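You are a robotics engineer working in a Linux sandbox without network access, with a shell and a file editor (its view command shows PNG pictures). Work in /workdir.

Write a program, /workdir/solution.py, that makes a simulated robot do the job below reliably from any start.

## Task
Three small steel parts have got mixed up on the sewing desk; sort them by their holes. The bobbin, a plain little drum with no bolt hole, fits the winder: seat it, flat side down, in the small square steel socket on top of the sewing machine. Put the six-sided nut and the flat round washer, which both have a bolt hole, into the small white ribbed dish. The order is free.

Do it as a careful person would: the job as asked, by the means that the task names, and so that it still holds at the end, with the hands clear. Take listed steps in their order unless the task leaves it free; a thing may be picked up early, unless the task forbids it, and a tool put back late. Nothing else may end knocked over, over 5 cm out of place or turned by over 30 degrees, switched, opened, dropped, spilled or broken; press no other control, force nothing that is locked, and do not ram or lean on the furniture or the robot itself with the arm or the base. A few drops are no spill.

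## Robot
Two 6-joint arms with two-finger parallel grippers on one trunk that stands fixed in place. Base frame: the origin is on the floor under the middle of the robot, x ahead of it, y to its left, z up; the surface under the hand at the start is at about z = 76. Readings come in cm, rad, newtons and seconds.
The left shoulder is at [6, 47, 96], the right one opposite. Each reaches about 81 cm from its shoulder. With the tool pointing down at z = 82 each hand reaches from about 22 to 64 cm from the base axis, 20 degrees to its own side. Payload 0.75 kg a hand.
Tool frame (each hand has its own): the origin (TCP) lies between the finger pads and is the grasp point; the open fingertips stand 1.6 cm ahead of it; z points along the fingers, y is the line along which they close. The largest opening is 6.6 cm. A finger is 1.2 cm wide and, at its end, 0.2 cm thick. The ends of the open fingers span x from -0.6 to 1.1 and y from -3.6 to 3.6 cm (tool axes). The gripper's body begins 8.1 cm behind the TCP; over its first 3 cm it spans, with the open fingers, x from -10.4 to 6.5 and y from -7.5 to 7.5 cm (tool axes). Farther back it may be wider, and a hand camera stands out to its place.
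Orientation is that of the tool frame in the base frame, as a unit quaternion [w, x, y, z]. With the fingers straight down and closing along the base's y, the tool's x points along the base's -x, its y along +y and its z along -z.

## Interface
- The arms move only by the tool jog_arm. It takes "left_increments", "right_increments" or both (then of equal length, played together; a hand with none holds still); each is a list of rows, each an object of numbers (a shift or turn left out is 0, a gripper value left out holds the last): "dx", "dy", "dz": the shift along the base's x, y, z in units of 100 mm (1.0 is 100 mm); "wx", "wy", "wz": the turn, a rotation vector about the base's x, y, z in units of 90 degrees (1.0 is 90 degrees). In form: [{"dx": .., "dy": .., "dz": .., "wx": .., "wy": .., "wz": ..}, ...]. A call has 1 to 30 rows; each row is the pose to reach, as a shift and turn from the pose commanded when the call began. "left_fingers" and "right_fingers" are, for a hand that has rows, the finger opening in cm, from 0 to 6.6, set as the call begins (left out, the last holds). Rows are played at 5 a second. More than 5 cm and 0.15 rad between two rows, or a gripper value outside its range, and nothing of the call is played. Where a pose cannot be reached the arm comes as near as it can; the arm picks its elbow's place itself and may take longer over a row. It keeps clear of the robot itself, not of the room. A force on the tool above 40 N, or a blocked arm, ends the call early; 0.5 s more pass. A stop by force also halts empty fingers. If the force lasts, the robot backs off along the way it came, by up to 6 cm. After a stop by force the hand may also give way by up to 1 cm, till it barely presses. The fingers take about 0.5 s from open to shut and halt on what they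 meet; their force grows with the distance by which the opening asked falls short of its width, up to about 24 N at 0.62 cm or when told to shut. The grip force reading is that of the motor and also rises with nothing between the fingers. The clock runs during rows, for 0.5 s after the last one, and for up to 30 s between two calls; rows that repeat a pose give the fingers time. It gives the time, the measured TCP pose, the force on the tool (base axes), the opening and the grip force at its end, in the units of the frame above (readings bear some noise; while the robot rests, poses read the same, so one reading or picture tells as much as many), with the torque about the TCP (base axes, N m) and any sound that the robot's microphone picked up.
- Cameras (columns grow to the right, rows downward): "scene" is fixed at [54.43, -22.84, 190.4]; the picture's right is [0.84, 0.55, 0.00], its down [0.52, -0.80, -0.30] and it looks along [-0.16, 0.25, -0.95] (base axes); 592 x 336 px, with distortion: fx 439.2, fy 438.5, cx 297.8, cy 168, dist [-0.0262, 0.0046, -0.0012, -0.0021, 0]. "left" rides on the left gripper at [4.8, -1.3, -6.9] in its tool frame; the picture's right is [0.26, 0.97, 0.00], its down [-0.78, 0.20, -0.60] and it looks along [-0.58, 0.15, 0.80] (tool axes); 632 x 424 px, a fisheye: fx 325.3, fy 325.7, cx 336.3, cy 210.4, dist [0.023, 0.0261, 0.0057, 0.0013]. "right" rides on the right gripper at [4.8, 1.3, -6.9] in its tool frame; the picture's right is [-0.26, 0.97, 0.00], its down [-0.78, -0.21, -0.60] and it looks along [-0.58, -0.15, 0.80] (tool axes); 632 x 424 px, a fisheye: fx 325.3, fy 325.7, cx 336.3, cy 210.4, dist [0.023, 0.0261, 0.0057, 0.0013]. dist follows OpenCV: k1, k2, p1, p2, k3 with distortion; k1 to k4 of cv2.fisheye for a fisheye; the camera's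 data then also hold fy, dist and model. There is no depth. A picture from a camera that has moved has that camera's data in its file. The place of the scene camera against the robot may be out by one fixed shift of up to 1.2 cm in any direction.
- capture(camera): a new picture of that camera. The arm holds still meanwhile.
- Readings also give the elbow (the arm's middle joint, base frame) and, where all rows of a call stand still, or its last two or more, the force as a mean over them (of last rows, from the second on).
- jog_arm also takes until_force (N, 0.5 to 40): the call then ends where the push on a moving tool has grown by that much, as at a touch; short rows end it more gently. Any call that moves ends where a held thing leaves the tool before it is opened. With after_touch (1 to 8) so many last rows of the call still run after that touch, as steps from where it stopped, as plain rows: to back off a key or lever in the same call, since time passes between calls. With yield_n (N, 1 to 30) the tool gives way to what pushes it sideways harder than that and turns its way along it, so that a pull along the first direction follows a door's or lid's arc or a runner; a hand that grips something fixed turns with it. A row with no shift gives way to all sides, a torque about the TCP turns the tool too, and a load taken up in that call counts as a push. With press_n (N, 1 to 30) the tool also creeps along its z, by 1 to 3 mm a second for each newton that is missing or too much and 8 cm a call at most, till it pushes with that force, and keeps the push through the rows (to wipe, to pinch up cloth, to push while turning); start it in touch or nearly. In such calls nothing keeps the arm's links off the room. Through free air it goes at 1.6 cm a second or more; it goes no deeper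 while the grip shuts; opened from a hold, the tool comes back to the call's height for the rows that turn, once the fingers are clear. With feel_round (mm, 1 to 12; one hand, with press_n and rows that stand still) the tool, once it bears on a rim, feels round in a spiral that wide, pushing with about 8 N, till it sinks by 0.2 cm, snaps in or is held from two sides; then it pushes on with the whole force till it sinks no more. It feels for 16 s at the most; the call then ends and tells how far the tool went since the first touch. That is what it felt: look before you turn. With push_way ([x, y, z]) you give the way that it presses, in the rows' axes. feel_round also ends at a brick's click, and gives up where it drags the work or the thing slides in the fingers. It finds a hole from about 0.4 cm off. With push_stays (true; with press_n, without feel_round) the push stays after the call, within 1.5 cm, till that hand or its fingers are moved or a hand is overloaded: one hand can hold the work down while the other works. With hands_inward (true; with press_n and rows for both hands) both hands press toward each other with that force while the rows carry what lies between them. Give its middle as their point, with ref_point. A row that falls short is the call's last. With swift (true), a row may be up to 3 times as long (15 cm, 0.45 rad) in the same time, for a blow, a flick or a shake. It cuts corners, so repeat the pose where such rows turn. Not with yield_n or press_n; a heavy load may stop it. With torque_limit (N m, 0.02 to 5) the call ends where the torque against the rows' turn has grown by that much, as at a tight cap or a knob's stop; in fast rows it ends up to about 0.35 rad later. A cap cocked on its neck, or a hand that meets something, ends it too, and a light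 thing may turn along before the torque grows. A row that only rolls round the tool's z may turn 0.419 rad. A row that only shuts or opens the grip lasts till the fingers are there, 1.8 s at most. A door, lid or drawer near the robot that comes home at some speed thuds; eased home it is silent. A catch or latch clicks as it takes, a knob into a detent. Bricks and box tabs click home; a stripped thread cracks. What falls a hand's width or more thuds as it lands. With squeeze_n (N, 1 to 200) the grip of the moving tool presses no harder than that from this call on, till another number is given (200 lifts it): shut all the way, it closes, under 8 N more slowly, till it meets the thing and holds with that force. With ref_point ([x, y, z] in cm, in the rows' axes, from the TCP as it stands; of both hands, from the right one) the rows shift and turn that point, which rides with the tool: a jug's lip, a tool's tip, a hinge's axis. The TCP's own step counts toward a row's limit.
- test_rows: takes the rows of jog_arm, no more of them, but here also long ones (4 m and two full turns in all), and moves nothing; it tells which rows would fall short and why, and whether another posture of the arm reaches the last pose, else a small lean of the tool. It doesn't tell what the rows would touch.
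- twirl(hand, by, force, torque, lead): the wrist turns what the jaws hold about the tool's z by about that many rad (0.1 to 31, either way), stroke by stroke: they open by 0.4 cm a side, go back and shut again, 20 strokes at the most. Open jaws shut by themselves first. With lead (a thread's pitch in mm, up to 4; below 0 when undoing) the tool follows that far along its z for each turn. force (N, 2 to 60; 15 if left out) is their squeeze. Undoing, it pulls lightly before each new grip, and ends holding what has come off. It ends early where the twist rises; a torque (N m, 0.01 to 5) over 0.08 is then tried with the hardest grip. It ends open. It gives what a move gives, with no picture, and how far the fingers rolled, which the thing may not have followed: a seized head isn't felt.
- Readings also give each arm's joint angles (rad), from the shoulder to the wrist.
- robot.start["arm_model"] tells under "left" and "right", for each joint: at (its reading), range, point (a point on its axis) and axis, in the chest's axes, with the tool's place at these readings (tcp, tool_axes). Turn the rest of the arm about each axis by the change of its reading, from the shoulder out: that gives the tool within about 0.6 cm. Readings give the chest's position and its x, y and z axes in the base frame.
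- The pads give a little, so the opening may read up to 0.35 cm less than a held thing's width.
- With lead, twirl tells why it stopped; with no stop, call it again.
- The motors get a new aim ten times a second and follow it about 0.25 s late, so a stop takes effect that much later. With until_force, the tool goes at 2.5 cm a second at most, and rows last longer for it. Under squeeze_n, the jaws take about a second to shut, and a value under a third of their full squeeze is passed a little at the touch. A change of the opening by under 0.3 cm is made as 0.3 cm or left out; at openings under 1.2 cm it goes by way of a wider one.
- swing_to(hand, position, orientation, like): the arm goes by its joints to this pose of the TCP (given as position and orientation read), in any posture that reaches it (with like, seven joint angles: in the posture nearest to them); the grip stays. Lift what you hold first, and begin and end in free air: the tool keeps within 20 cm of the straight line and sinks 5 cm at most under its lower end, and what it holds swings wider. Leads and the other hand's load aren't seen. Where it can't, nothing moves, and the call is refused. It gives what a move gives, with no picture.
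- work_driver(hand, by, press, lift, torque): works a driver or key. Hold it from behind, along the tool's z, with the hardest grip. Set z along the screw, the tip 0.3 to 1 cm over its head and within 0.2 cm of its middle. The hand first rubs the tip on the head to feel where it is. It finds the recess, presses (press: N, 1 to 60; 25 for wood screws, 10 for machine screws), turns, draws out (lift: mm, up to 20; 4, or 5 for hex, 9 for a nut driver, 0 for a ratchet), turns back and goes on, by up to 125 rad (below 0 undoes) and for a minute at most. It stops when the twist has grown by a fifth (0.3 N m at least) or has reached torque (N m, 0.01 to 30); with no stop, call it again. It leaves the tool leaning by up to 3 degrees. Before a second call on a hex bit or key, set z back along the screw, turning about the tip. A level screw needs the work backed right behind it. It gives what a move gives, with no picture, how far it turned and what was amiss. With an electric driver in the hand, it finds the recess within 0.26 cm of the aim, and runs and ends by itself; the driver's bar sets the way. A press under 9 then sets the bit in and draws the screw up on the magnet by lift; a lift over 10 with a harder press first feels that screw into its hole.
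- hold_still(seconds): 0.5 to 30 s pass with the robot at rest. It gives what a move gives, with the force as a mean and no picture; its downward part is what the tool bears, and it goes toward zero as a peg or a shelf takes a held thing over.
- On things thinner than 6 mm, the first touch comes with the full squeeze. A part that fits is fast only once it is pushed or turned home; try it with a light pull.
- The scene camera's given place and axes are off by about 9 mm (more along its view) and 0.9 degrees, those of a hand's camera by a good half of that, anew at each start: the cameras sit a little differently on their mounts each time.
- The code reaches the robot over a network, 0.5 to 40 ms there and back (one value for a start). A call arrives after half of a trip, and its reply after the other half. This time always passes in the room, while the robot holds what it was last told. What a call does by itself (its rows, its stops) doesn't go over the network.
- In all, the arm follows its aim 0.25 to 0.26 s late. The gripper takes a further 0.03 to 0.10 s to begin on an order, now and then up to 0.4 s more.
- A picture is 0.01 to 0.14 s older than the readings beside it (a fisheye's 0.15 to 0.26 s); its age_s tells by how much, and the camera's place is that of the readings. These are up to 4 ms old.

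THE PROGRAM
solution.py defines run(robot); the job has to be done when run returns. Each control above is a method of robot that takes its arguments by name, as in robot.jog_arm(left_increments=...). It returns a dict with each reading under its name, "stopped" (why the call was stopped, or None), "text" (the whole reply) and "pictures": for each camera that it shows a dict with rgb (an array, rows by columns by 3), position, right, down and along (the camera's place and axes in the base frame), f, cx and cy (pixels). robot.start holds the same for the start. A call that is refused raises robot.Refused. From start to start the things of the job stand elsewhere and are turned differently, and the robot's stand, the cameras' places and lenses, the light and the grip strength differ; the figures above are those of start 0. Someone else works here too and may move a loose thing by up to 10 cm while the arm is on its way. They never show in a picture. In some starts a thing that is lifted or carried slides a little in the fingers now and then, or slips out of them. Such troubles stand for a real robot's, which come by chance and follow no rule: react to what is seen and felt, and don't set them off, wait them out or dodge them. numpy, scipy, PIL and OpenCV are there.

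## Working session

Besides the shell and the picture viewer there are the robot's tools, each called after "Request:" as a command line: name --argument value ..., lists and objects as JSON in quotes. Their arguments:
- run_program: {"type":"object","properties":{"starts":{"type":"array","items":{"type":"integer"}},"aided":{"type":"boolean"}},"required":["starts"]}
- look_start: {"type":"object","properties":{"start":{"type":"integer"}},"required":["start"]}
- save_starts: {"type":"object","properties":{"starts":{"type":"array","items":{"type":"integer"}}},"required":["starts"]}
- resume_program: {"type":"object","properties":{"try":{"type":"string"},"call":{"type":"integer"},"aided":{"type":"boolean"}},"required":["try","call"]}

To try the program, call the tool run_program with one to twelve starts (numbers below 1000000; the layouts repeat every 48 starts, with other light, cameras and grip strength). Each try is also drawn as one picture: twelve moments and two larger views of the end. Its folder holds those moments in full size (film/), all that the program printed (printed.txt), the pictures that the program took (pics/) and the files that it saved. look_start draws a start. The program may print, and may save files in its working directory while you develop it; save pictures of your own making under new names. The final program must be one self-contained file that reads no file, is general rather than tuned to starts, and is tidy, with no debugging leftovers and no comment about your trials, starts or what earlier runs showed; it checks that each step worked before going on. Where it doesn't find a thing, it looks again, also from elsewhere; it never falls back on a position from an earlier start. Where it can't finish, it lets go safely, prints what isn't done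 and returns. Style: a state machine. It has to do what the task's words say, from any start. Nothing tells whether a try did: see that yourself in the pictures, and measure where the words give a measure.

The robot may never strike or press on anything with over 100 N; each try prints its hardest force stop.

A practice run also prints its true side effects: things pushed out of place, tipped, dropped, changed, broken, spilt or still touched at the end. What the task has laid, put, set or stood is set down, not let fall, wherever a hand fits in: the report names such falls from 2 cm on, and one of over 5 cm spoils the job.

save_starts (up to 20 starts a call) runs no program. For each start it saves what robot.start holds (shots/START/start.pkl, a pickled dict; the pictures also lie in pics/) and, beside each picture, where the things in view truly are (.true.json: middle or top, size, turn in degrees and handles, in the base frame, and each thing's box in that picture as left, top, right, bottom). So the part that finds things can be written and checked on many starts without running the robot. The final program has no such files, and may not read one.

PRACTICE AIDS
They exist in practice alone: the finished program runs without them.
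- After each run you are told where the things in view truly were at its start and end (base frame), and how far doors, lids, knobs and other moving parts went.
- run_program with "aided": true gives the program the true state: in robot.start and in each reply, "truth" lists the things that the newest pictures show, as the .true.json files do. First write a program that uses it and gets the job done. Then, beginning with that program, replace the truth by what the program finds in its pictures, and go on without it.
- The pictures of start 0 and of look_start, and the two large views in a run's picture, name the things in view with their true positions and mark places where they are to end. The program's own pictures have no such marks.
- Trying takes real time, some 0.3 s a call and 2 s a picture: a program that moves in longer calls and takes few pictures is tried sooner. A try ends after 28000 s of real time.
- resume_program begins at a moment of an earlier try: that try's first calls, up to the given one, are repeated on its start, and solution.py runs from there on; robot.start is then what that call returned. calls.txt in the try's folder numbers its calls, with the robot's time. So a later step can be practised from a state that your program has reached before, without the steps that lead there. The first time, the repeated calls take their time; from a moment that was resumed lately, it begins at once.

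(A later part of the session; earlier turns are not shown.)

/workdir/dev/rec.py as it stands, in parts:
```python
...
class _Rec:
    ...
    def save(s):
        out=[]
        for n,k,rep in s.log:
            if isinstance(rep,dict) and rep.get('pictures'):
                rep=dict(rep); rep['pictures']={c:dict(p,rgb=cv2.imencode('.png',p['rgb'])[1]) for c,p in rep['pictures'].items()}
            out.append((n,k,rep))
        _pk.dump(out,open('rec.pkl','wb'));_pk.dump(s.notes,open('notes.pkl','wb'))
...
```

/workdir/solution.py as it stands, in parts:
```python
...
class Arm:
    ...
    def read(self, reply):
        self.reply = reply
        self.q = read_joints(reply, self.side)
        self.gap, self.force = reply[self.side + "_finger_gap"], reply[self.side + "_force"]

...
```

Request:
run_program --starts '[3867,3916,3965,4014,4064,4113,4162,4213,4262,4311,4360,4411]'

```text
start 3867: the program ran to its end; ended at 306 s after 145 calls; force stops 0; side effects: none; picture: runs/032_start3867/film.png
truly, at the start (base frame, cm): bobbin middle [34.4, -6.1, 76.6], turned -41.0 degrees; bobbin winder seat top [52.2, 8.0, 102.0], turned -90.0 degrees; hex nut middle [36.6, -17.3, 76.4], turned 100.0 degrees; ramekin middle [52.0, -12.8, 78.3], turned 62.0 degrees; flat washer middle [41.1, -0.2, 76.1], turned 176.0 degrees; thread spool middle [38.0, 50.0, 78.2], turned -90.0 degrees; flat battery middle [38.0, -34.0, 76.7], turned -90.0 degrees; flat battery middle [38.0, -30.0, 76.7], turned -82.0 degrees; battery charger middle [52.0, -45.0, 77.7], turned -90.0 degrees
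truly, at the end (base frame, cm): bobbin middle [52.1, 8.0, 102.6], turned -40.0 degrees; bobbin winder seat top [52.2, 8.0, 102.0], turned -90.0 degrees; hex nut middle [53.6, -13.7, 77.3], turned -179.0 degrees; ramekin middle [51.9, -12.8, 78.3], turned 63.0 degrees; flat washer middle [52.2, -12.2, 76.9], turned 161.0 degrees; sewing machine run button middle [48.8, 33.0, 93.0], slid to -0.0 (shut 0.0, open 0.3); thread spool middle [38.0, 50.0, 78.2], turned -90.0 degrees; flat battery middle [38.0, -34.0, 76.7], turned -90.0 degrees; flat battery middle [38.0, -30.0, 76.7], turned -82.0 degrees
truly, parts that move: sewing machine stitch dial turns from 0 (shut) to 180 (open) degrees: 0 at the start, 0 to 0 on the way, 0 at the end; sewing machine run button slides from 0 (shut) to 3 (open) mm: -0 at the start, -0 to -0 on the way, -0 at the end; sewing machine winder lever slides from 0 (shut) to 12 (open) mm: 0 at the start, 0 to 0 on the way, 0 at the end; sewing machine handwheel turns from 0 (shut) to 360 (open) degrees: 0 at the start, 0 to 0 on the way, 0 at the end; sewing machine power switch slides from 0 (shut) to 12 (open) mm: -0 at the start, -0 to -0 on the way, -0 at the end

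start 3916: the program ran to its end; ended at 287 s after 137 calls; force stops 0; side effects: none; picture: runs/032_start3916/film.png
truly, at the start (base frame, cm): bobbin middle [37.0, 17.9, 76.6], turned 31.0 degrees; bobbin winder seat top [52.2, 8.0, 102.0], turned -90.0 degrees; hex nut middle [36.8, 0.2, 76.4], turned 51.0 degrees; ramekin middle [50.6, -20.4, 78.3], turned -169.0 degrees; flat washer middle [42.0, -15.6, 76.1], turned 178.0 degrees; sewing machine run button middle [48.8, 33.0, 93.0], slid to -0.0 (shut 0.0, open 0.3); thread spool middle [38.0, 50.0, 78.2], turned -90.0 degrees; flat battery middle [38.0, -34.0, 76.7], turned -90.0 degrees; flat battery middle [38.0, -30.0, 76.7], turned -82.0 degrees; battery charger middle [52.0, -45.0, 77.7], turned -90.0 degrees
truly, at the end (base frame, cm): bobbin middle [52.2, 8.0, 102.6], turned -105.0 degrees; bobbin winder seat top [52.2, 8.0, 102.0], turned -90.0 degrees; hex nut middle [50.7, -21.3, 77.3], turned 66.0 degrees; ramekin middle [50.6, -20.4, 78.3], turned -169.0 degrees; flat washer middle [50.4, -19.2, 76.9], turned 149.0 degrees; sewing machine run button middle [48.9, 33.0, 93.0], slid to -0.0 (shut 0.0, open 0.3); thread spool middle [38.0, 50.0, 78.2], turned -90.0 degrees; flat battery middle [38.0, -34.0, 76.7], turned -90.0 degrees; flat battery middle [38.0, -30.0, 76.7], turned -82.0 degrees
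truly, parts that move: sewing machine run button slides from 0 (shut) to 3 (open) mm: -0 at the start, -0 to -0 on the way, -0 at the end; sewing machine stitch dial turns from 0 (shut) to 180 (open) degrees: 0 at the start, 0 to 0 on the way, 0 at the end; sewing machine winder lever slides from 0 (shut) to 12 (open) mm: 0 at the start, 0 to 0 on the way, 0 at the end; sewing machine handwheel turns from 0 (shut) to 360 (open) degrees: 0 at the start, 0 to 0 on the way, 0 at the end; sewing machine power switch slides from 0 (shut) to 12 (open) mm: -0 at the start, -0 to -0 on the way, -0 at the end

start 3965: the program ran to its end; ended at 297 s after 135 calls; force stops 0; side effects: none; picture: runs/032_start3965/film.png
truly, at the start (base frame, cm): bobbin middle [38.6, 11.5, 76.6], turned 147.0 degrees; bobbin winder seat top [52.2, 8.0, 102.0], turned -90.0 degrees; hex nut middle [30.3, -2.2, 76.4], turned 60.0 degrees; ramekin middle [52.2, -9.7, 78.3], turned 133.0 degrees; flat washer middle [38.4, -13.4, 76.1], turned -170.0 degrees; thread spool middle [38.0, 50.0, 78.2], turned -90.0 degrees; flat battery middle [38.0, -34.0, 76.7], turned -90.0 degrees; flat battery middle [38.0, -30.0, 76.7], turned -82.0 degrees; battery charger middle [52.0, -45.0, 77.7], turned -90.0 degrees
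truly, at the end (base frame, cm): bobbin middle [52.2, 8.0, 102.6], turned 53.0 degrees; bobbin winder seat top [52.2, 8.0, 102.0], turned -90.0 degrees; hex nut middle [51.2, -9.8, 77.2], turned 63.0 degrees; ramekin middle [51.9, -9.8, 78.3], turned 133.0 degrees; flat washer middle [53.4, -9.2, 76.9], turned 175.0 degrees; sewing machine run button middle [48.9, 33.0, 93.0], slid to -0.0 (shut 0.0, open 0.3); thread spool middle [38.0, 50.0, 78.2], turned -90.0 degrees; flat battery middle [38.0, -34.0, 76.7], turned -90.0 degrees; flat battery middle [38.0, -30.0, 76.7], turned -82.0 degrees
truly, parts that move: sewing machine stitch dial turns from 0 (shut) to 180 (open) degrees: 0 at the start, 0 to 0 on the way, 0 at the end; sewing machine run button slides from 0 (shut) to 3 (open) mm: -0 at the start, -0 to -0 on the way, -0 at the end; sewing machine winder lever slides from 0 (shut) to 12 (open) mm: 0 at the start, 0 to 0 on the way, 0 at the end; sewing machine handwheel turns from 0 (shut) to 360 (open) degrees: 0 at the start, 0 to 0 on the way, -0 at the end; sewing machine power switch slides from 0 (shut) to 12 (open) mm: -0 at the start, -0 to -0 on the way, -0 at the end

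start 4014: the program ran to its end; ended at 336 s after 156 calls; force stops 0; side effects: none; picture: runs/032_start4014/film.png
truly, at the start (base frame, cm): bobbin middle [34.9, 16.6, 76.6], turned -97.0 degrees; bobbin winder seat top [52.2, 8.0, 102.0], turned -90.0 degrees; hex nut middle [26.5, -14.2, 76.4], turned 163.0 degrees; ramekin middle [51.5, -4.4, 78.3], turned 81.0 degrees; flat washer middle [31.1, -0.6, 76.1], turned -7.0 degrees; thread spool middle [38.0, 50.0, 78.2], turned -90.0 degrees; flat battery middle [38.0, -34.0, 76.7], turned -90.0 degrees; flat battery middle [38.0, -30.0, 76.7], turned -82.0 degrees; battery charger middle [52.0, -45.0, 77.7], turned -90.0 degrees
truly, at the end (base frame, cm): bobbin middle [52.2, 8.0, 102.6], turned -74.0 degrees; bobbin winder seat top [52.2, 8.0, 102.0], turned -90.0 degrees; hex nut middle [43.1, -8.1, 77.3], turned 127.0 degrees; ramekin middle [43.8, -8.7, 78.3], turned 79.0 degrees; flat washer middle [44.8, -9.4, 76.9], turned -9.0 degrees; sewing machine run button middle [48.9, 33.0, 93.0], slid to -0.0 (shut 0.0, open 0.3); thread spool middle [38.0, 50.0, 78.2], turned -90.0 degrees; flat battery middle [38.0, -34.0, 76.7], turned -90.0 degrees; flat battery middle [38.0, -30.0, 76.7], turned -82.0 degrees
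truly, parts that move: sewing machine stitch dial turns from 0 (shut) to 180 (open) degrees: 0 at the start, 0 to 0 on the way, 0 at the end; sewing machine run button slides from 0 (shut) to 3 (open) mm: -0 at the start, -0 to -0 on the way, -0 at the end; sewing machine winder lever slides from 0 (shut) to 12 (open) mm: 0 at the start, 0 to 0 on the way, 0 at the end; sewing machine handwheel turns from 0 (shut) to 360 (open) degrees: 0 at the start, 0 to 0 on the way, -0 at the end; sewing machine power switch slides from 0 (shut) to 12 (open) mm: -0 at the start, -0 to -0 on the way, -0 at the end

start 4064: the program ran to its end; ended at 278 s after 136 calls; force stops 0; side effects: none; picture: runs/032_start4064/film.png
truly, at the start (base frame, cm): bobbin middle [22.3, 4.3, 76.6], turned -110.0 degrees; bobbin winder seat top [47.2, 8.0, 102.0], turned -90.0 degrees; hex nut middle [26.2, 2.8, 76.4], turned 178.0 degrees; ramekin middle [48.6, -6.5, 78.3], turned 131.0 degrees; flat washer middle [31.7, 1.5, 76.1], turned 58.0 degrees; thread spool middle [33.0, 50.0, 78.2], turned -90.0 degrees; flat battery middle [33.0, -34.0, 76.7], turned -90.0 degrees; battery charger middle [47.0, -45.0, 77.7], turned -90.0 degrees; flat battery middle [33.0, -30.0, 76.7], turned -82.0 degrees; sewing machine middle [49.0, 20.0, 91.5], turned -90.0 degrees
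truly, at the end (base frame, cm): bobbin middle [47.2, 8.0, 102.6], turned -39.0 degrees; bobbin winder seat top [47.2, 8.0, 102.0], turned -90.0 degrees; hex nut middle [48.8, -4.5, 77.4], turned 114.0 degrees; ramekin middle [48.3, -7.0, 78.3], turned 132.0 degrees; flat washer middle [48.4, -6.3, 76.9], turned 60.0 degrees; sewing machine run button middle [43.8, 33.0, 93.0], slid to -0.0 (shut 0.0, open 0.3); thread spool middle [33.0, 50.0, 78.2], turned -90.0 degrees; flat battery middle [33.0, -34.0, 76.7], turned -90.0 degrees; battery charger middle [47.0, -45.0, 77.7], turned -90.0 degrees; flat battery middle [33.0, -30.0, 76.7], turned -82.0 degrees; sewing machine middle [49.0, 20.0, 91.5], turned -90.0 degrees
truly, parts that move: sewing machine run button slides from 0 (shut) to 3 (open) mm: -0 at the start, -0 to -0 on the way, -0 at the end; sewing machine stitch dial turns from 0 (shut) to 180 (open) degrees: 0 at the start, 0 to 0 on the way, 0 at the end; sewing machine winder lever slides from 0 (shut) to 12 (open) mm: 0 at the start, 0 to 0 on the way, 0 at the end; sewing machine handwheel turns from 0 (shut) to 360 (open) degrees: 0 at the start, 0 to 0 on the way, 0 at the end; sewing machine power switch slides from 0 (shut) to 12 (open) mm: -0 at the start, -0 to -0 on the way, -0 at the end

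start 4113: the program ran to its end; ended at 322 s after 148 calls; force stops 0; side effects: none; picture: runs/032_start4113/film.png
truly, at the start (base frame, cm): bobbin middle [37.6, 1.7, 76.6], turned -161.0 degrees; bobbin winder seat top [57.2, 8.0, 102.0], turned -90.0 degrees; hex nut middle [45.9, 5.2, 76.4], turned 24.0 degrees; ramekin middle [53.0, -18.5, 78.3], turned -131.0 degrees; flat washer middle [42.5, -21.8, 76.1], turned 129.0 degrees; sewing machine run button middle [53.8, 33.0, 93.0], slid to -0.0 (shut 0.0, open 0.3); thread spool middle [43.0, 50.0, 78.2], turned -90.0 degrees; flat battery middle [43.0, -34.0, 76.7], turned -90.0 degrees; flat battery middle [43.0, -30.0, 76.7], turned -82.0 degrees
truly, at the end (base frame, cm): bobbin middle [57.2, 8.2, 102.6], turned -131.0 degrees; bobbin winder seat top [57.2, 8.0, 102.0], turned -90.0 degrees; hex nut middle [53.4, -20.0, 77.2], turned -76.0 degrees; ramekin middle [53.0, -18.5, 78.3], turned -131.0 degrees; flat washer middle [53.6, -17.5, 76.9], turned 98.0 degrees; sewing machine run button middle [53.9, 33.0, 93.0], slid to -0.0 (shut 0.0, open 0.3); thread spool middle [43.0, 50.0, 78.2], turned -90.0 degrees; flat battery middle [43.0, -34.0, 76.7], turned -90.0 degrees
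truly, parts that move: sewing machine run button slides from 0 (shut) to 3 (open) mm: -0 at the start, -0 to -0 on the way, -0 at the end; sewing machine stitch dial turns from 0 (shut) to 180 (open) degrees: 0 at the start, 0 to 0 on the way, 0 at the end; sewing machine winder lever slides from 0 (shut) to 12 (open) mm: 0 at the start, 0 to 0 on the way, 0 at the end; sewing machine handwheel turns from 0 (shut) to 360 (open) degrees: 0 at the start, 0 to 0 on the way, -0 at the end; sewing machine power switch slides from 0 (shut) to 12 (open) mm: -0 at the start, -0 to -0 on the way, -0 at the end

start 4162: the program ran to its end; ended at 351 s after 168 calls; force stops 0; side effects: none; picture: runs/032_start4162/film.png
truly, at the start (base frame, cm): bobbin middle [33.3, 3.0, 76.6], turned -33.0 degrees; bobbin winder seat top [47.2, 13.0, 102.0], turned -90.0 degrees; hex nut middle [29.4, -1.5, 76.4], turned 96.0 degrees; ramekin middle [43.0, -12.8, 78.3], turned 71.0 degrees; flat washer middle [27.7, -14.3, 76.1], turned -11.0 degrees; sewing machine run button middle [43.8, 38.0, 93.0], slid to -0.0 (shut 0.0, open 0.3); thread spool middle [33.0, 55.0, 78.2], turned -90.0 degrees; sewing machine middle [49.0, 25.0, 91.5], turned -90.0 degrees; battery charger middle [47.0, -40.0, 77.7], turned -90.0 degrees; flat battery middle [33.0, -29.0, 76.7], turned -90.0 degrees; sewing machine stitch dial middle [42.0, 12.5, 92.0], turned to 0.0 degrees (shut 0.0, open 180.0); blunt pencil middle [35.5, -66.5, 76.4], turned -86.0 degrees; sewing machine winder lever middle [50.9, 9.5, 102.7], slid to 0.0 (shut 0.0, open 1.2); flat battery middle [33.0, -25.0, 76.7], turned -82.0 degrees
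truly, at the end (base frame, cm): bobbin middle [47.1, 12.8, 102.6], turned -75.0 degrees; bobbin winder seat top [47.2, 13.0, 102.0], turned -90.0 degrees; hex nut middle [42.3, -13.0, 77.4], turned 105.0 degrees; ramekin middle [43.0, -12.8, 78.3], turned 71.0 degrees; flat washer middle [44.2, -12.8, 76.9], turned -24.0 degrees; sewing machine run button middle [43.9, 38.0, 93.0], slid to -0.0 (shut 0.0, open 0.3); sewing machine middle [49.0, 25.0, 91.5], turned -90.0 degrees; sewing machine stitch dial middle [42.0, 12.5, 92.0], turned to 0.0 degrees (shut 0.0, open 180.0); battery charger middle [47.0, -40.0, 77.7], turned -90.0 degrees; flat battery middle [33.0, -29.0, 76.7], turned -90.0 degrees; sewing machine winder lever middle [50.9, 9.5, 102.7], slid to 0.0 (shut 0.0, open 1.2)
truly, parts that move: sewing machine run button slides from 0 (shut) to 3 (open) mm: -0 at the start, -0 to -0 on the way, -0 at the end; sewing machine stitch dial turns from 0 (shut) to 180 (open) degrees: 0 at the start, 0 to 0 on the way, 0 at the end; sewing machine winder lever slides from 0 (shut) to 12 (open) mm: 0 at the start, 0 to 0 on the way, 0 at the end; sewing machine handwheel turns from 0 (shut) to 360 (open) degrees: 0 at the start, 0 to 0 on the way, 0 at the end; sewing machine power switch slides from 0 (shut) to 12 (open) mm: -0 at the start, -0 to -0 on the way, -0 at the end

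start 4213: the program ran to its end; ended at 304 s after 145 calls; force stops 0; side effects: none; picture: runs/032_start4213/film.png
truly, at the start (base frame, cm): bobbin middle [34.0, 5.1, 76.6], turned -138.0 degrees; bobbin winder seat top [47.2, 8.0, 102.0], turned -90.0 degrees; hex nut middle [22.7, 2.4, 76.4], turned 179.0 degrees; ramekin middle [45.5, -6.1, 78.3], turned 83.0 degrees; flat washer middle [43.9, -16.3, 76.1], turned 163.0 degrees; sewing machine run button middle [43.9, 33.0, 93.0], slid to -0.0 (shut 0.0, open 0.3); sewing machine winder lever middle [50.9, 4.5, 102.7], slid to 0.0 (shut 0.0, open 1.2); sewing machine handwheel middle [49.0, 0.8, 96.0], turned to 0.0 degrees (shut 0.0, open 360.0); thread spool middle [33.0, 50.0, 78.2], turned -90.0 degrees; sewing machine stitch dial middle [42.0, 7.5, 92.0], turned to 0.0 degrees (shut 0.0, open 180.0); sewing machine middle [49.0, 20.0, 91.5], turned -90.0 degrees
truly, at the end (base frame, cm): bobbin middle [47.2, 8.0, 102.6], turned 141.0 degrees; bobbin winder seat top [47.2, 8.0, 102.0], turned -90.0 degrees; hex nut middle [45.9, -3.9, 77.3], turned 80.0 degrees; ramekin middle [45.5, -6.2, 78.3], turned 82.0 degrees; flat washer middle [45.6, -5.9, 76.9], turned 147.0 degrees; sewing machine run button middle [43.9, 33.0, 93.0], slid to -0.0 (shut 0.0, open 0.3); thread spool middle [33.0, 50.0, 78.2], turned -90.0 degrees; flat battery middle [33.0, -34.0, 76.7], turned -90.0 degrees; battery charger middle [47.0, -45.0, 77.7], turned -90.0 degrees; flat battery middle [33.0, -30.0, 76.7], turned -82.0 degrees; sewing machine middle [49.0, 20.0, 91.5], turned -90.0 degrees
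truly, parts that move: sewing machine run button slides from 0 (shut) to 3 (open) mm: -0 at the start, -0 to -0 on the way, -0 at the end; sewing machine winder lever slides from 0 (shut) to 12 (open) mm: 0 at the start, 0 to 0 on the way, 0 at the end; sewing machine handwheel turns from 0 (shut) to 360 (open) degrees: 0 at the start, 0 to 0 on the way, -0 at the end; sewing machine stitch dial turns from 0 (shut) to 180 (open) degrees: 0 at the start, 0 to 0 on the way, 0 at the end; sewing machine power switch slides from 0 (shut) to 12 (open) mm: -0 at the start, -0 to -0 on the way, -0 at the end

start 4262: the program ran to its end; ended at 280 s after 141 calls; force stops 0; side effects: none; picture: runs/032_start4262/film.png
truly, at the start (base frame, cm): bobbin middle [27.8, 11.0, 76.6], turned -164.0 degrees; bobbin winder seat top [52.2, 18.0, 102.0], turned -90.0 degrees; hex nut middle [43.0, 7.3, 76.4], turned -16.0 degrees; ramekin middle [43.5, -7.0, 78.3], turned 21.0 degrees; flat washer middle [27.4, 2.1, 76.1], turned 20.0 degrees; sewing machine run button middle [48.8, 43.0, 93.0], slid to -0.0 (shut 0.0, open 0.3); thread spool middle [38.0, 60.0, 78.2], turned -90.0 degrees; sewing machine middle [54.0, 30.0, 91.5], turned -90.0 degrees; sewing machine stitch dial middle [47.0, 17.5, 92.0], turned to 0.0 degrees (shut 0.0, open 180.0); blunt pencil middle [40.5, -61.5, 76.4], turned -86.0 degrees; sewing machine winder lever middle [55.9, 14.5, 102.7], slid to 0.0 (shut 0.0, open 1.2); blunt pencil middle [40.5, -65.0, 76.4], turned -90.0 degrees
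truly, at the end (base frame, cm): bobbin middle [52.2, 18.0, 102.6], turned -110.0 degrees; bobbin winder seat top [52.2, 18.0, 102.0], turned -90.0 degrees; hex nut middle [44.6, -8.0, 77.2], turned -100.0 degrees; ramekin middle [43.5, -7.0, 78.3], turned 22.0 degrees; flat washer middle [43.4, -5.9, 76.9], turned -12.0 degrees; sewing machine run button middle [48.9, 43.0, 93.0], slid to -0.0 (shut 0.0, open 0.3); thread spool middle [38.0, 60.0, 78.2], turned -90.0 degrees; sewing machine middle [54.0, 30.0, 91.5], turned -90.0 degrees; sewing machine stitch dial middle [47.0, 17.5, 92.0], turned to 0.0 degrees (shut 0.0, open 180.0); sewing machine winder lever middle [55.9, 14.5, 102.7], slid to 0.0 (shut 0.0, open 1.2); blunt pencil middle [40.5, -61.5, 76.4], turned -86.0 degrees
truly, parts that move: sewing machine run button slides from 0 (shut) to 3 (open) mm: -0 at the start, -0 to -0 on the way, -0 at the end; sewing machine stitch dial turns from 0 (shut) to 180 (open) degrees: 0 at the start, 0 to 0 on the way, 0 at the end; sewing machine winder lever slides from 0 (shut) to 12 (open) mm: 0 at the start, 0 to 0 on the way, 0 at the end; sewing machine handwheel turns from 0 (shut) to 360 (open) degrees: 0 at the start, 0 to 0 on the way, -0 at the end; sewing machine power switch slides from 0 (shut) to 12 (open) mm: -0 at the start, -0 to -0 on the way, -0 at the end

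start 4311: the program ran to its end; ended at 316 s after 144 calls; force stops 0; side effects: none; picture: runs/032_start4311/film.png
truly, at the start (base frame, cm): bobbin middle [32.4, 12.8, 76.6], turned -33.0 degrees; bobbin winder seat top [57.2, 8.0, 102.0], turned -90.0 degrees; hex nut middle [32.2, -2.3, 76.4], turned 89.0 degrees; ramekin middle [57.9, -19.9, 78.3], turned -150.0 degrees; flat washer middle [38.9, -24.1, 76.1], turned -57.0 degrees; sewing machine run button middle [53.9, 33.0, 93.0], slid to -0.0 (shut 0.0, open 0.3); thread spool middle [43.0, 50.0, 78.2], turned -90.0 degrees; sewing machine winder lever middle [60.9, 4.5, 102.7], slid to 0.0 (shut 0.0, open 1.2); sewing machine handwheel middle [59.0, 0.8, 96.0], turned to 0.0 degrees (shut 0.0, open 360.0)
truly, at the end (base frame, cm): bobbin middle [57.1, 8.0, 102.6], turned 43.0 degrees; bobbin winder seat top [57.2, 8.0, 102.0], turned -90.0 degrees; hex nut middle [57.7, -20.0, 77.2], turned 82.0 degrees; ramekin middle [58.3, -19.9, 78.3], turned -154.0 degrees; flat washer middle [60.3, -19.4, 76.9], turned -67.0 degrees; sewing machine run button middle [53.9, 33.0, 93.0], slid to -0.0 (shut 0.0, open 0.3); thread spool middle [43.0, 50.0, 78.2], turned -90.0 degrees; flat battery middle [43.0, -34.0, 76.7], turned -90.0 degrees
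truly, parts that move: sewing machine run button slides from 0 (shut) to 3 (open) mm: -0 at the start, -0 to -0 on the way, -0 at the end; sewing machine winder lever slides from 0 (shut) to 12 (open) mm: 0 at the start, 0 to 0 on the way, 0 at the end; sewing machine handwheel turns from 0 (shut) to 360 (open) degrees: 0 at the start, 0 to 0 on the way, -0 at the end; sewing machine stitch dial turns from 0 (shut) to 180 (open) degrees: 0 at the start, 0 to 0 on the way, 0 at the end; sewing machine power switch slides from 0 (shut) to 12 (open) mm: -0 at the start, -0 to -0 on the way, -0 at the end

start 4360: the program ran to its end; ended at 293 s after 148 calls; force stops 0; side effects: none; picture: runs/032_start4360/film.png
truly, at the start (base frame, cm): bobbin middle [36.1, -32.5, 76.6], turned 43.0 degrees; bobbin winder seat top [49.6, -31.2, 102.0], turned -135.0 degrees; hex nut middle [39.3, -27.6, 76.4], turned -91.0 degrees; ramekin middle [29.8, -48.9, 78.3], turned -94.0 degrees; flat washer middle [28.4, -36.8, 76.1], turned -27.0 degrees; rubber stamp middle [38.2, -56.6, 79.4], turned -135.0 degrees; battery charger middle [12.0, -68.6, 77.7], turned -135.0 degrees; sewing machine handwheel middle [45.8, -37.6, 96.0], turned to 0.0 degrees (shut 0.0, open 360.0); ink pad middle [36.8, -69.3, 76.6], turned -135.0 degrees; sewing machine stitch dial middle [45.6, -27.9, 92.0], turned to 0.0 degrees (shut 0.0, open 180.0); sewing machine power switch middle [43.3, -27.7, 79.2], slid to -0.0 (shut 0.0, open 1.2); coin middle [30.4, 78.5, 96.1], turned -95.0 degrees; sewing machine winder lever middle [49.8, -36.3, 102.7], slid to 0.0 (shut 0.0, open 1.2); craft chest right top drawer middle [36.9, 76.5, 86.6], slid to 0.0 (shut 0.0, open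 21.8); shed key middle [41.0, 73.5, 96.1], turned -105.0 degrees; coin middle [29.3, 83.8, 96.1], turned -115.0 degrees
truly, at the end (base frame, cm): bobbin middle [49.7, -31.2, 102.6], turned 159.0 degrees; bobbin winder seat top [49.6, -31.2, 102.0], turned -135.0 degrees; hex nut middle [29.1, -47.2, 77.2], turned 61.0 degrees; ramekin middle [29.8, -48.9, 78.3], turned -94.0 degrees; flat washer middle [29.3, -49.9, 76.9], turned -6.0 degrees; sewing machine winder lever middle [49.8, -36.3, 102.7], slid to 0.0 (shut 0.0, open 1.2); sewing machine handwheel middle [45.8, -37.6, 96.0], turned to -0.0 degrees (shut 0.0, open 360.0); sewing machine stitch dial middle [45.6, -27.9, 92.0], turned to 0.0 degrees (shut 0.0, open 180.0); shed key middle [41.0, 73.5, 96.1], turned -105.0 degrees; rubber stamp middle [38.2, -56.6, 79.4], turned -135.0 degrees; coin middle [29.3, 83.8, 96.1], turned -115.0 degrees; craft chest right top drawer middle [36.9, 76.5, 86.6], slid to 0.0 (shut 0.0, open 21.8); sewing machine power switch middle [43.3, -27.7, 79.2], slid to -0.0 (shut 0.0, open 1.2); sewing machine middle [59.4, -24.0, 91.5], turned -135.0 degrees
truly, parts that move: sewing machine handwheel turns from 0 (shut) to 360 (open) degrees: 0 at the start, 0 to 0 on the way, -0 at the end; sewing machine stitch dial turns from 0 (shut) to 180 (open) degrees: 0 at the start, 0 to 0 on the way, 0 at the end; sewing machine power switch slides from 0 (shut) to 12 (open) mm: -0 at the start, -0 to -0 on the way, -0 at the end; sewing machine winder lever slides from 0 (shut) to 12 (open) mm: 0 at the start, 0 to 0 on the way, 0 at the end; craft chest right top drawer slides from 0 (shut) to 218 (open) mm: 0 at the start, 0 to 0 on the way, 0 at the end; sewing machine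 run button slides from 0 (shut) to 3 (open) mm: -0 at the start, -0 to -0 on the way, -0 at the end

start 4411: the program ran to its end; ended at 299 s after 153 calls; force stops 0; side effects: none; picture: runs/032_start4411/film.png
truly, at the start (base frame, cm): bobbin middle [39.5, 11.2, 76.6], turned 168.0 degrees; bobbin winder seat top [52.2, 8.0, 102.0], turned -90.0 degrees; hex nut middle [36.6, 5.8, 76.4], turned 171.0 degrees; ramekin middle [50.6, -16.9, 78.3], turned 18.0 degrees; flat washer middle [41.4, -13.8, 76.1], turned 63.0 degrees; thread spool middle [38.0, 50.0, 78.2], turned -90.0 degrees; flat battery middle [38.0, -34.0, 76.7], turned -90.0 degrees; flat battery middle [38.0, -30.0, 76.7], turned -82.0 degrees; battery charger middle [52.0, -45.0, 77.7], turned -90.0 degrees
truly, at the end (base frame, cm): bobbin middle [52.2, 8.1, 102.6], turned 103.0 degrees; bobbin winder seat top [52.2, 8.0, 102.0], turned -90.0 degrees; hex nut middle [49.6, -9.9, 77.2], turned 170.0 degrees; ramekin middle [49.6, -9.0, 78.3], turned 21.0 degrees; flat washer middle [50.0, -7.7, 76.9], turned 12.0 degrees; sewing machine run button middle [48.9, 33.0, 93.0], slid to -0.0 (shut 0.0, open 0.3); thread spool middle [38.0, 50.0, 78.2], turned -90.0 degrees; flat battery middle [38.0, -34.0, 76.7], turned -90.0 degrees; flat battery middle [38.0, -30.0, 76.7], turned -82.0 degrees
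truly, parts that move: sewing machine stitch dial turns from 0 (shut) to 180 (open) degrees: 0 at the start, 0 to 0 on the way, 0 at the end; sewing machine run button slides from 0 (shut) to 3 (open) mm: -0 at the start, -0 to -0 on the way, -0 at the end; sewing machine winder lever slides from 0 (shut) to 12 (open) mm: 0 at the start, 0 to 0 on the way, 0 at the end; sewing machine handwheel turns from 0 (shut) to 360 (open) degrees: 0 at the start, 0 to 0 on the way, -0 at the end; sewing machine power switch slides from 0 (shut) to 12 (open) mm: -0 at the start, -0 to -0 on the way, -0 at the end
```

```bash
cd /workdir && for d in runs/032_*; do echo $d $(grep -c swing_to $d/calls.txt) $(grep swing_to $d/calls.txt | tail -n +3 | cut -d' ' -f1,2 | tr '\n' ';') $(cat $d/printed.txt); done; cmp solution.py final_032.py && wc solution.py; sed -n 1,22p solution.py; grep -n "note\|truth\|open(\|pickle\|start [0-9]\|TODO" solution.py
```

```text
runs/032_start3867 2
runs/032_start3916 2
runs/032_start3965 3 53 114.9;
runs/032_start4014 3 51 115.0;
runs/032_start4064 2
runs/032_start4113 2
runs/032_start4162 3 49 112.4;
runs/032_start4213 2
runs/032_start4262 2
runs/032_start4311 2
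runs/032_start4360 2
runs/032_start4411 2
 1377  8444 70376 solution.py
"""Sorts the steel parts on the sewing desk: washer and nut into the ribbed dish, the bobbin into the winder's socket.

The hand cameras first survey the desk, which also calibrates the arms. A state machine (Job) then takes one part after
the other, measures it from close by, carries it to its goal and looks whether it is there.
"""
from contextlib import suppress
from functools import cached_property

import cv2
import numpy as np
from scipy import ndimage
from scipy.sparse.csgraph import dijkstra
from scipy.spatial.transform import Rotation

UP = np.array([0.0, 0.0, 1.0])
SIDES = ("left", "right")


# ---------------------------------------------------------------- geometry

def turn(axis, angle):
    """Rotation matrices about a coordinate axis (0, 1 or 2), for any shape of angles."""
```

View /workdir/runs/032_start4411/film.png

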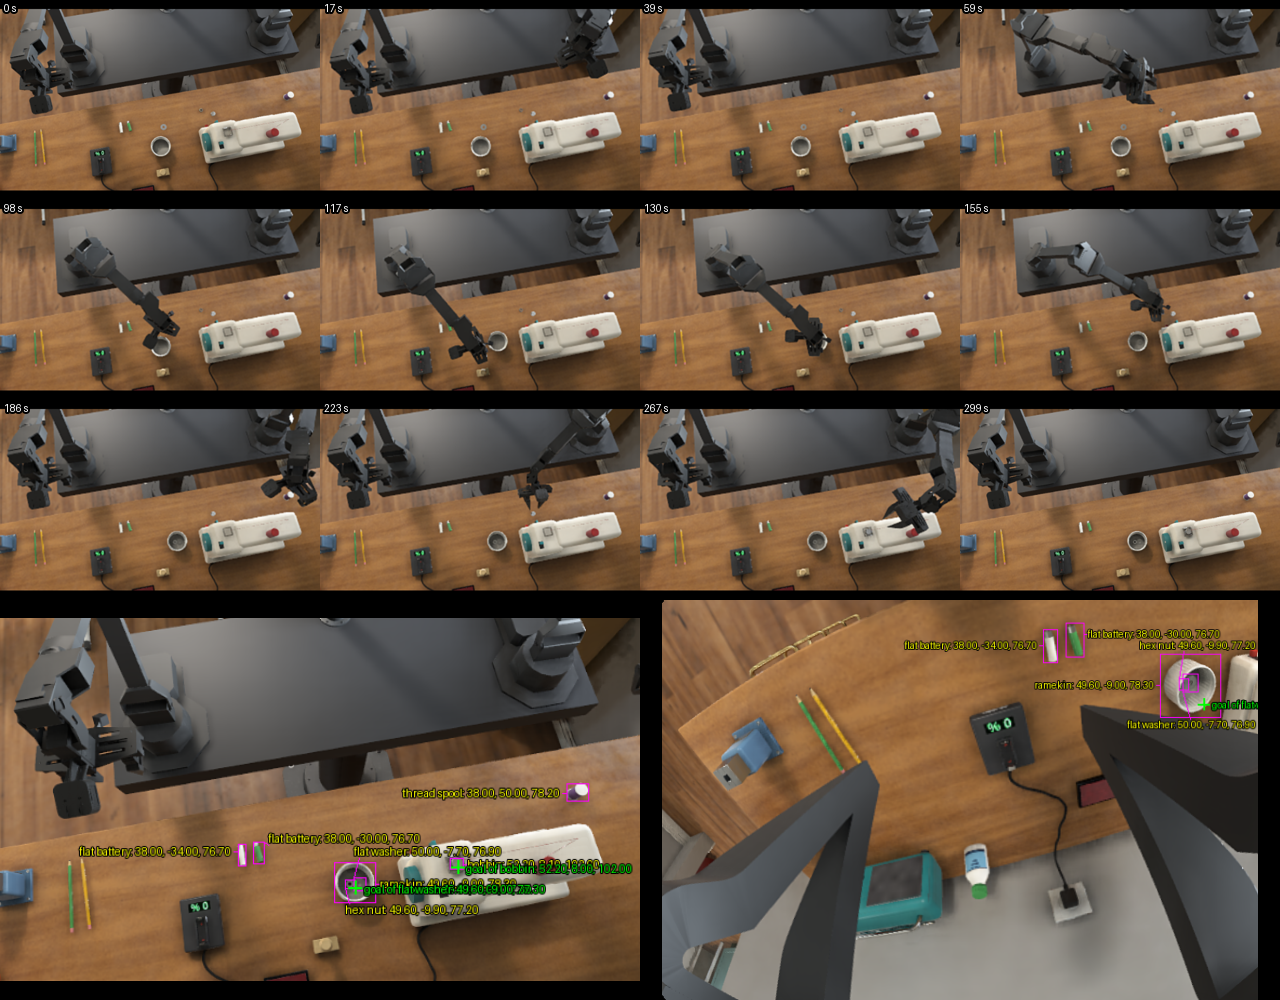

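```bash
cd /workdir && cmp solution.py final_032.py && echo same && python3 -c "import ast;ast.parse(open('solution.py').read());print('parses')" && for s in 3965 4014 4162; do echo "== $s"; ls runs/032_start$s; cat runs/032_start$s/printed.txt; awk 'NR>=25 && NR<=75' runs/032_start$s/calls.txt | cut -c1-170; done
```

```text
same
parses
== 3965
calls.txt
film
film.png
pics
printed.txt
solution.py
25 44.6 s capture
26 47.4 s jog_arm
27 47.4 s capture
28 52.4 s jog_arm
29 52.4 s capture
30 58.0 s jog_arm
31 58.0 s capture
32 61.7 s jog_arm
33 61.7 s capture
34 68.3 s jog_arm
35 68.3 s capture
36 71.7 s jog_arm
37 89.6 s jog_arm
38 94.9 s jog_arm
39 94.9 s capture
40 97.9 s jog_arm
41 97.9 s capture
42 100.3 s jog_arm
43 101.4 s jog_arm
44 102.5 s jog_arm
45 103.6 s jog_arm
46 104.7 s jog_arm
47 105.8 s jog_arm
48 107.1 s jog_arm
49 108.2 s jog_arm
50 111.9 s jog_arm
51 112.0 s capture
52 114.2 s jog_arm
53 114.9 s swing_to
54 116.7 s jog_arm
55 118.6 s jog_arm
56 120.9 s jog_arm
57 123.1 s jog_arm
58 129.4 s jog_arm
59 129.4 s capture
60 131.9 s jog_arm
61 138.3 s jog_arm
62 138.3 s capture
63 142.2 s jog_arm
64 142.2 s capture
65 144.5 s jog_arm
66 145.7 s jog_arm
67 146.8 s jog_arm
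68 147.9 s jog_arm
69 149.2 s jog_arm
70 150.3 s jog_arm
71 154.5 s jog_arm
72 154.5 s capture
73 156.9 s jog_arm
74 159.4 s jog_arm
75 161.3 s jog_arm
== 4014
calls.txt
film
film.png
pics
printed.txt
solution.py
25 45.6 s capture
26 48.4 s jog_arm
27 48.5 s capture
28 53.5 s jog_arm
29 53.5 s capture
30 59.1 s jog_arm
31 59.2 s capture
32 62.8 s jog_arm
33 62.9 s capture
34 69.3 s jog_arm
35 69.3 s capture
36 72.8 s jog_arm
37 92.4 s jog_arm
38 98.5 s jog_arm
39 98.5 s capture
40 101.4 s jog_arm
41 101.4 s capture
42 103.8 s jog_arm
43 105.0 s jog_arm
44 106.1 s jog_arm
45 107.3 s jog_arm
46 108.4 s jog_arm
47 109.5 s jog_arm
48 110.9 s jog_arm
49 112.0 s jog_arm
50 114.2 s jog_arm
51 115.0 s swing_to
52 117.2 s jog_arm
53 119.0 s jog_arm
54 124.6 s jog_arm
55 124.7 s capture
56 131.8 s jog_arm
57 137.3 s jog_arm
58 137.4 s capture
59 140.4 s jog_arm
60 144.4 s jog_arm
61 144.4 s capture
62 147.6 s jog_arm
63 147.6 s capture
64 149.9 s jog_arm
65 151.1 s jog_arm
66 152.2 s jog_arm
67 153.4 s jog_arm
68 154.5 s jog_arm
69 155.9 s jog_arm
70 157.0 s jog_arm
71 160.9 s jog_arm
72 161.0 s capture
73 163.3 s jog_arm
74 164.9 s jog_arm
75 166.9 s jog_arm
== 4162
calls.txt
film
film.png
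pics
printed.txt
solution.py
25 44.7 s capture
26 47.4 s jog_arm
27 47.4 s capture
28 52.4 s jog_arm
29 52.4 s capture
30 58.0 s jog_arm
31 58.0 s capture
32 61.7 s jog_arm
33 61.7 s capture
34 68.3 s jog_arm
35 68.3 s capture
36 71.8 s jog_arm
37 90.6 s jog_arm
38 96.1 s jog_arm
39 96.1 s capture
40 99.4 s jog_arm
41 99.4 s capture
42 101.7 s jog_arm
43 102.8 s jog_arm
44 103.9 s jog_arm
45 105.1 s jog_arm
46 106.8 s jog_arm
47 107.9 s jog_arm
48 111.7 s jog_arm
49 112.4 s swing_to
50 113.7 s jog_arm
51 115.4 s jog_arm
52 118.0 s jog_arm
53 118.0 s capture
54 123.8 s jog_arm
55 123.8 s capture
56 130.5 s jog_arm
57 130.5 s capture
58 136.5 s jog_arm
59 142.1 s jog_arm
60 142.1 s capture
61 145.3 s jog_arm
62 145.3 s capture
63 149.3 s jog_arm
64 149.3 s capture
65 152.3 s jog_arm
66 152.3 s capture
67 156.4 s jog_arm
68 156.4 s capture
69 158.9 s jog_arm
70 164.7 s jog_arm
71 169.8 s jog_arm
72 169.8 s capture
73 172.9 s jog_arm
74 172.9 s capture
75 175.3 s jog_arm
```

View /workdir/runs/032_start3965/film.png

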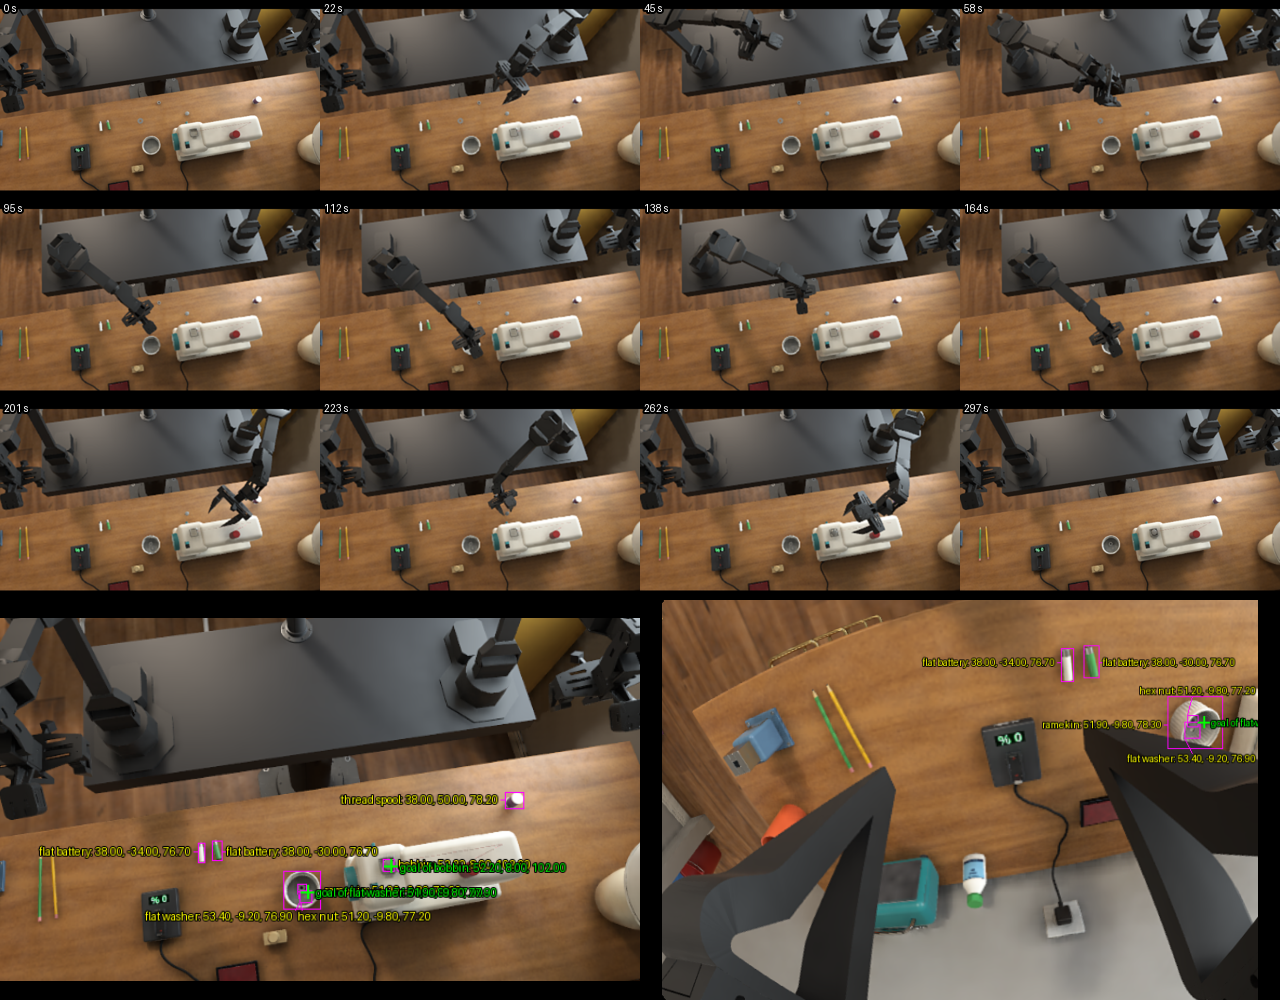

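```bash
cd /workdir && for s in 3965 4014 4162; do echo "== $s"; ls runs/032_start$s/pics | grep png | tr '\n' ' '; echo; done; grep -n "swing_to" -B14 -A8 solution.py | sed -n 1,110p
```

```text
== 3965
000_left.png 000_right.png 000_scene.png 003_left.png 006_left.png 008_left.png 011_left.png 013_left.png 016_left.png 018_left.png 021_left.png 026_right.png 028_right.png 031_right.png 033_right.png 036_right.png 039_right.png 041_right.png 044_right.png 050_right.png 052_right.png 065_right.png 075_right.png 079_right.png 081_right.png 091_right.png 099_right.png 106_left.png 110_left.png 112_left.png 114_left.png 118_left.png 120_left.png 133_left.png 134_left.png 136_left.png 138_left.png 140_left.png 142_left.png 145_left.png 147_left.png 156_left.png 158_left.png 162_left.png 
== 4014
000_left.png 000_right.png 000_scene.png 003_left.png 006_left.png 008_left.png 011_left.png 014_left.png 017_left.png 019_left.png 022_left.png 027_right.png 029_right.png 032_right.png 034_right.png 037_right.png 040_right.png 042_right.png 045_right.png 051_right.png 053_right.png 071_right.png 075_right.png 079_right.png 081_right.png 092_right.png 100_right.png 104_right.png 106_right.png 115_right.png 123_right.png 128_left.png 132_left.png 134_left.png 137_left.png 141_left.png 144_left.png 154_left.png 155_left.png 157_left.png 159_left.png 161_left.png 163_left.png 165_left.png 167_left.png 169_left.png 171_left.png 179_left.png 182_left.png 185_left.png 
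== 4162
000_left.png 000_right.png 000_scene.png 003_left.png 006_left.png 008_left.png 011_left.png 013_left.png 016_left.png 018_left.png 021_left.png 026_right.png 028_right.png 031_right.png 033_right.png 036_right.png 039_right.png 041_right.png 044_right.png 050_right.png 052_right.png 067_right.png 070_right.png 073_right.png 077_right.png 079_right.png 081_right.png 084_right.png 086_right.png 091_right.png 093_right.png 106_right.png 114_right.png 118_right.png 120_right.png 129_right.png 137_right.png 142_left.png 145_left.png 147_left.png 149_left.png 154_left.png 156_left.png 168_left.png 169_left.png 171_left.png 173_left.png 175_left.png 178_left.png 180_left.png 182_left.png 184_left.png 186_left.png 193_left.png 195_left.png 197_left.png 
654-        self.gap, self.force = reply[self.side + "_finger_gap"], reply[self.side + "_force"]
655-
656-    @property
657-    def pose(self):
658-        return self.calibration.tool(self.side, self.q)
659-
660-    def joints(self, tcp, axes):
661-        return self.calibration.joints(self.side, tcp, axes)
662-
663-    def anchor(self):
664-        """Rows count from the last order, which is unknown at the start and after a stop: this sets it anew."""
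665-        self.order = self.q + self.band.mean(0)
666-        tcp, axes = forward(self.shoulder, self.order)
667-        try:
668:            self.read(self.robot.swing_to(hand=self.side, position=tcp.tolist(),
669-                                          orientation=np.roll(Rotation.from_matrix(axes).as_quat(), 1).tolist(),
670-                                          like=list(self.reply[self.side + "_joint angles"])))
671-        except self.robot.Refused:
672-            self.order = self.q.copy()
673-
674-    def rows(self, orders):
675-        (here, facing), (there, turned) = forward(self.shoulder, self.order), forward(self.shoulder, orders)
676-        steps = np.c_[(there - here) / 10, Rotation.from_matrix(turned @ facing.T).as_rotvec() / (np.pi / 2)]
```

```bash
cd /workdir && python3 - <<'E'
from PIL import Image, ImageDraw
sets={3965:['052','065','075'],4014:['053','071','075'],4162:['052','067','070']}
W=Image.new('RGB',(632*3,424*3))
for r,(s,ns) in enumerate(sets.items()):
    for c,n in enumerate(ns):
        im=Image.open(f'runs/032_start{s}/pics/{n}_right.png').convert('RGB')
        ImageDraw.Draw(im).text((5,5),f'{s} {n}',fill=(255,255,0))
        W.paste(im,(632*c,424*r))
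W.save('check_stops.png')
E
```

```text
(no output)
```

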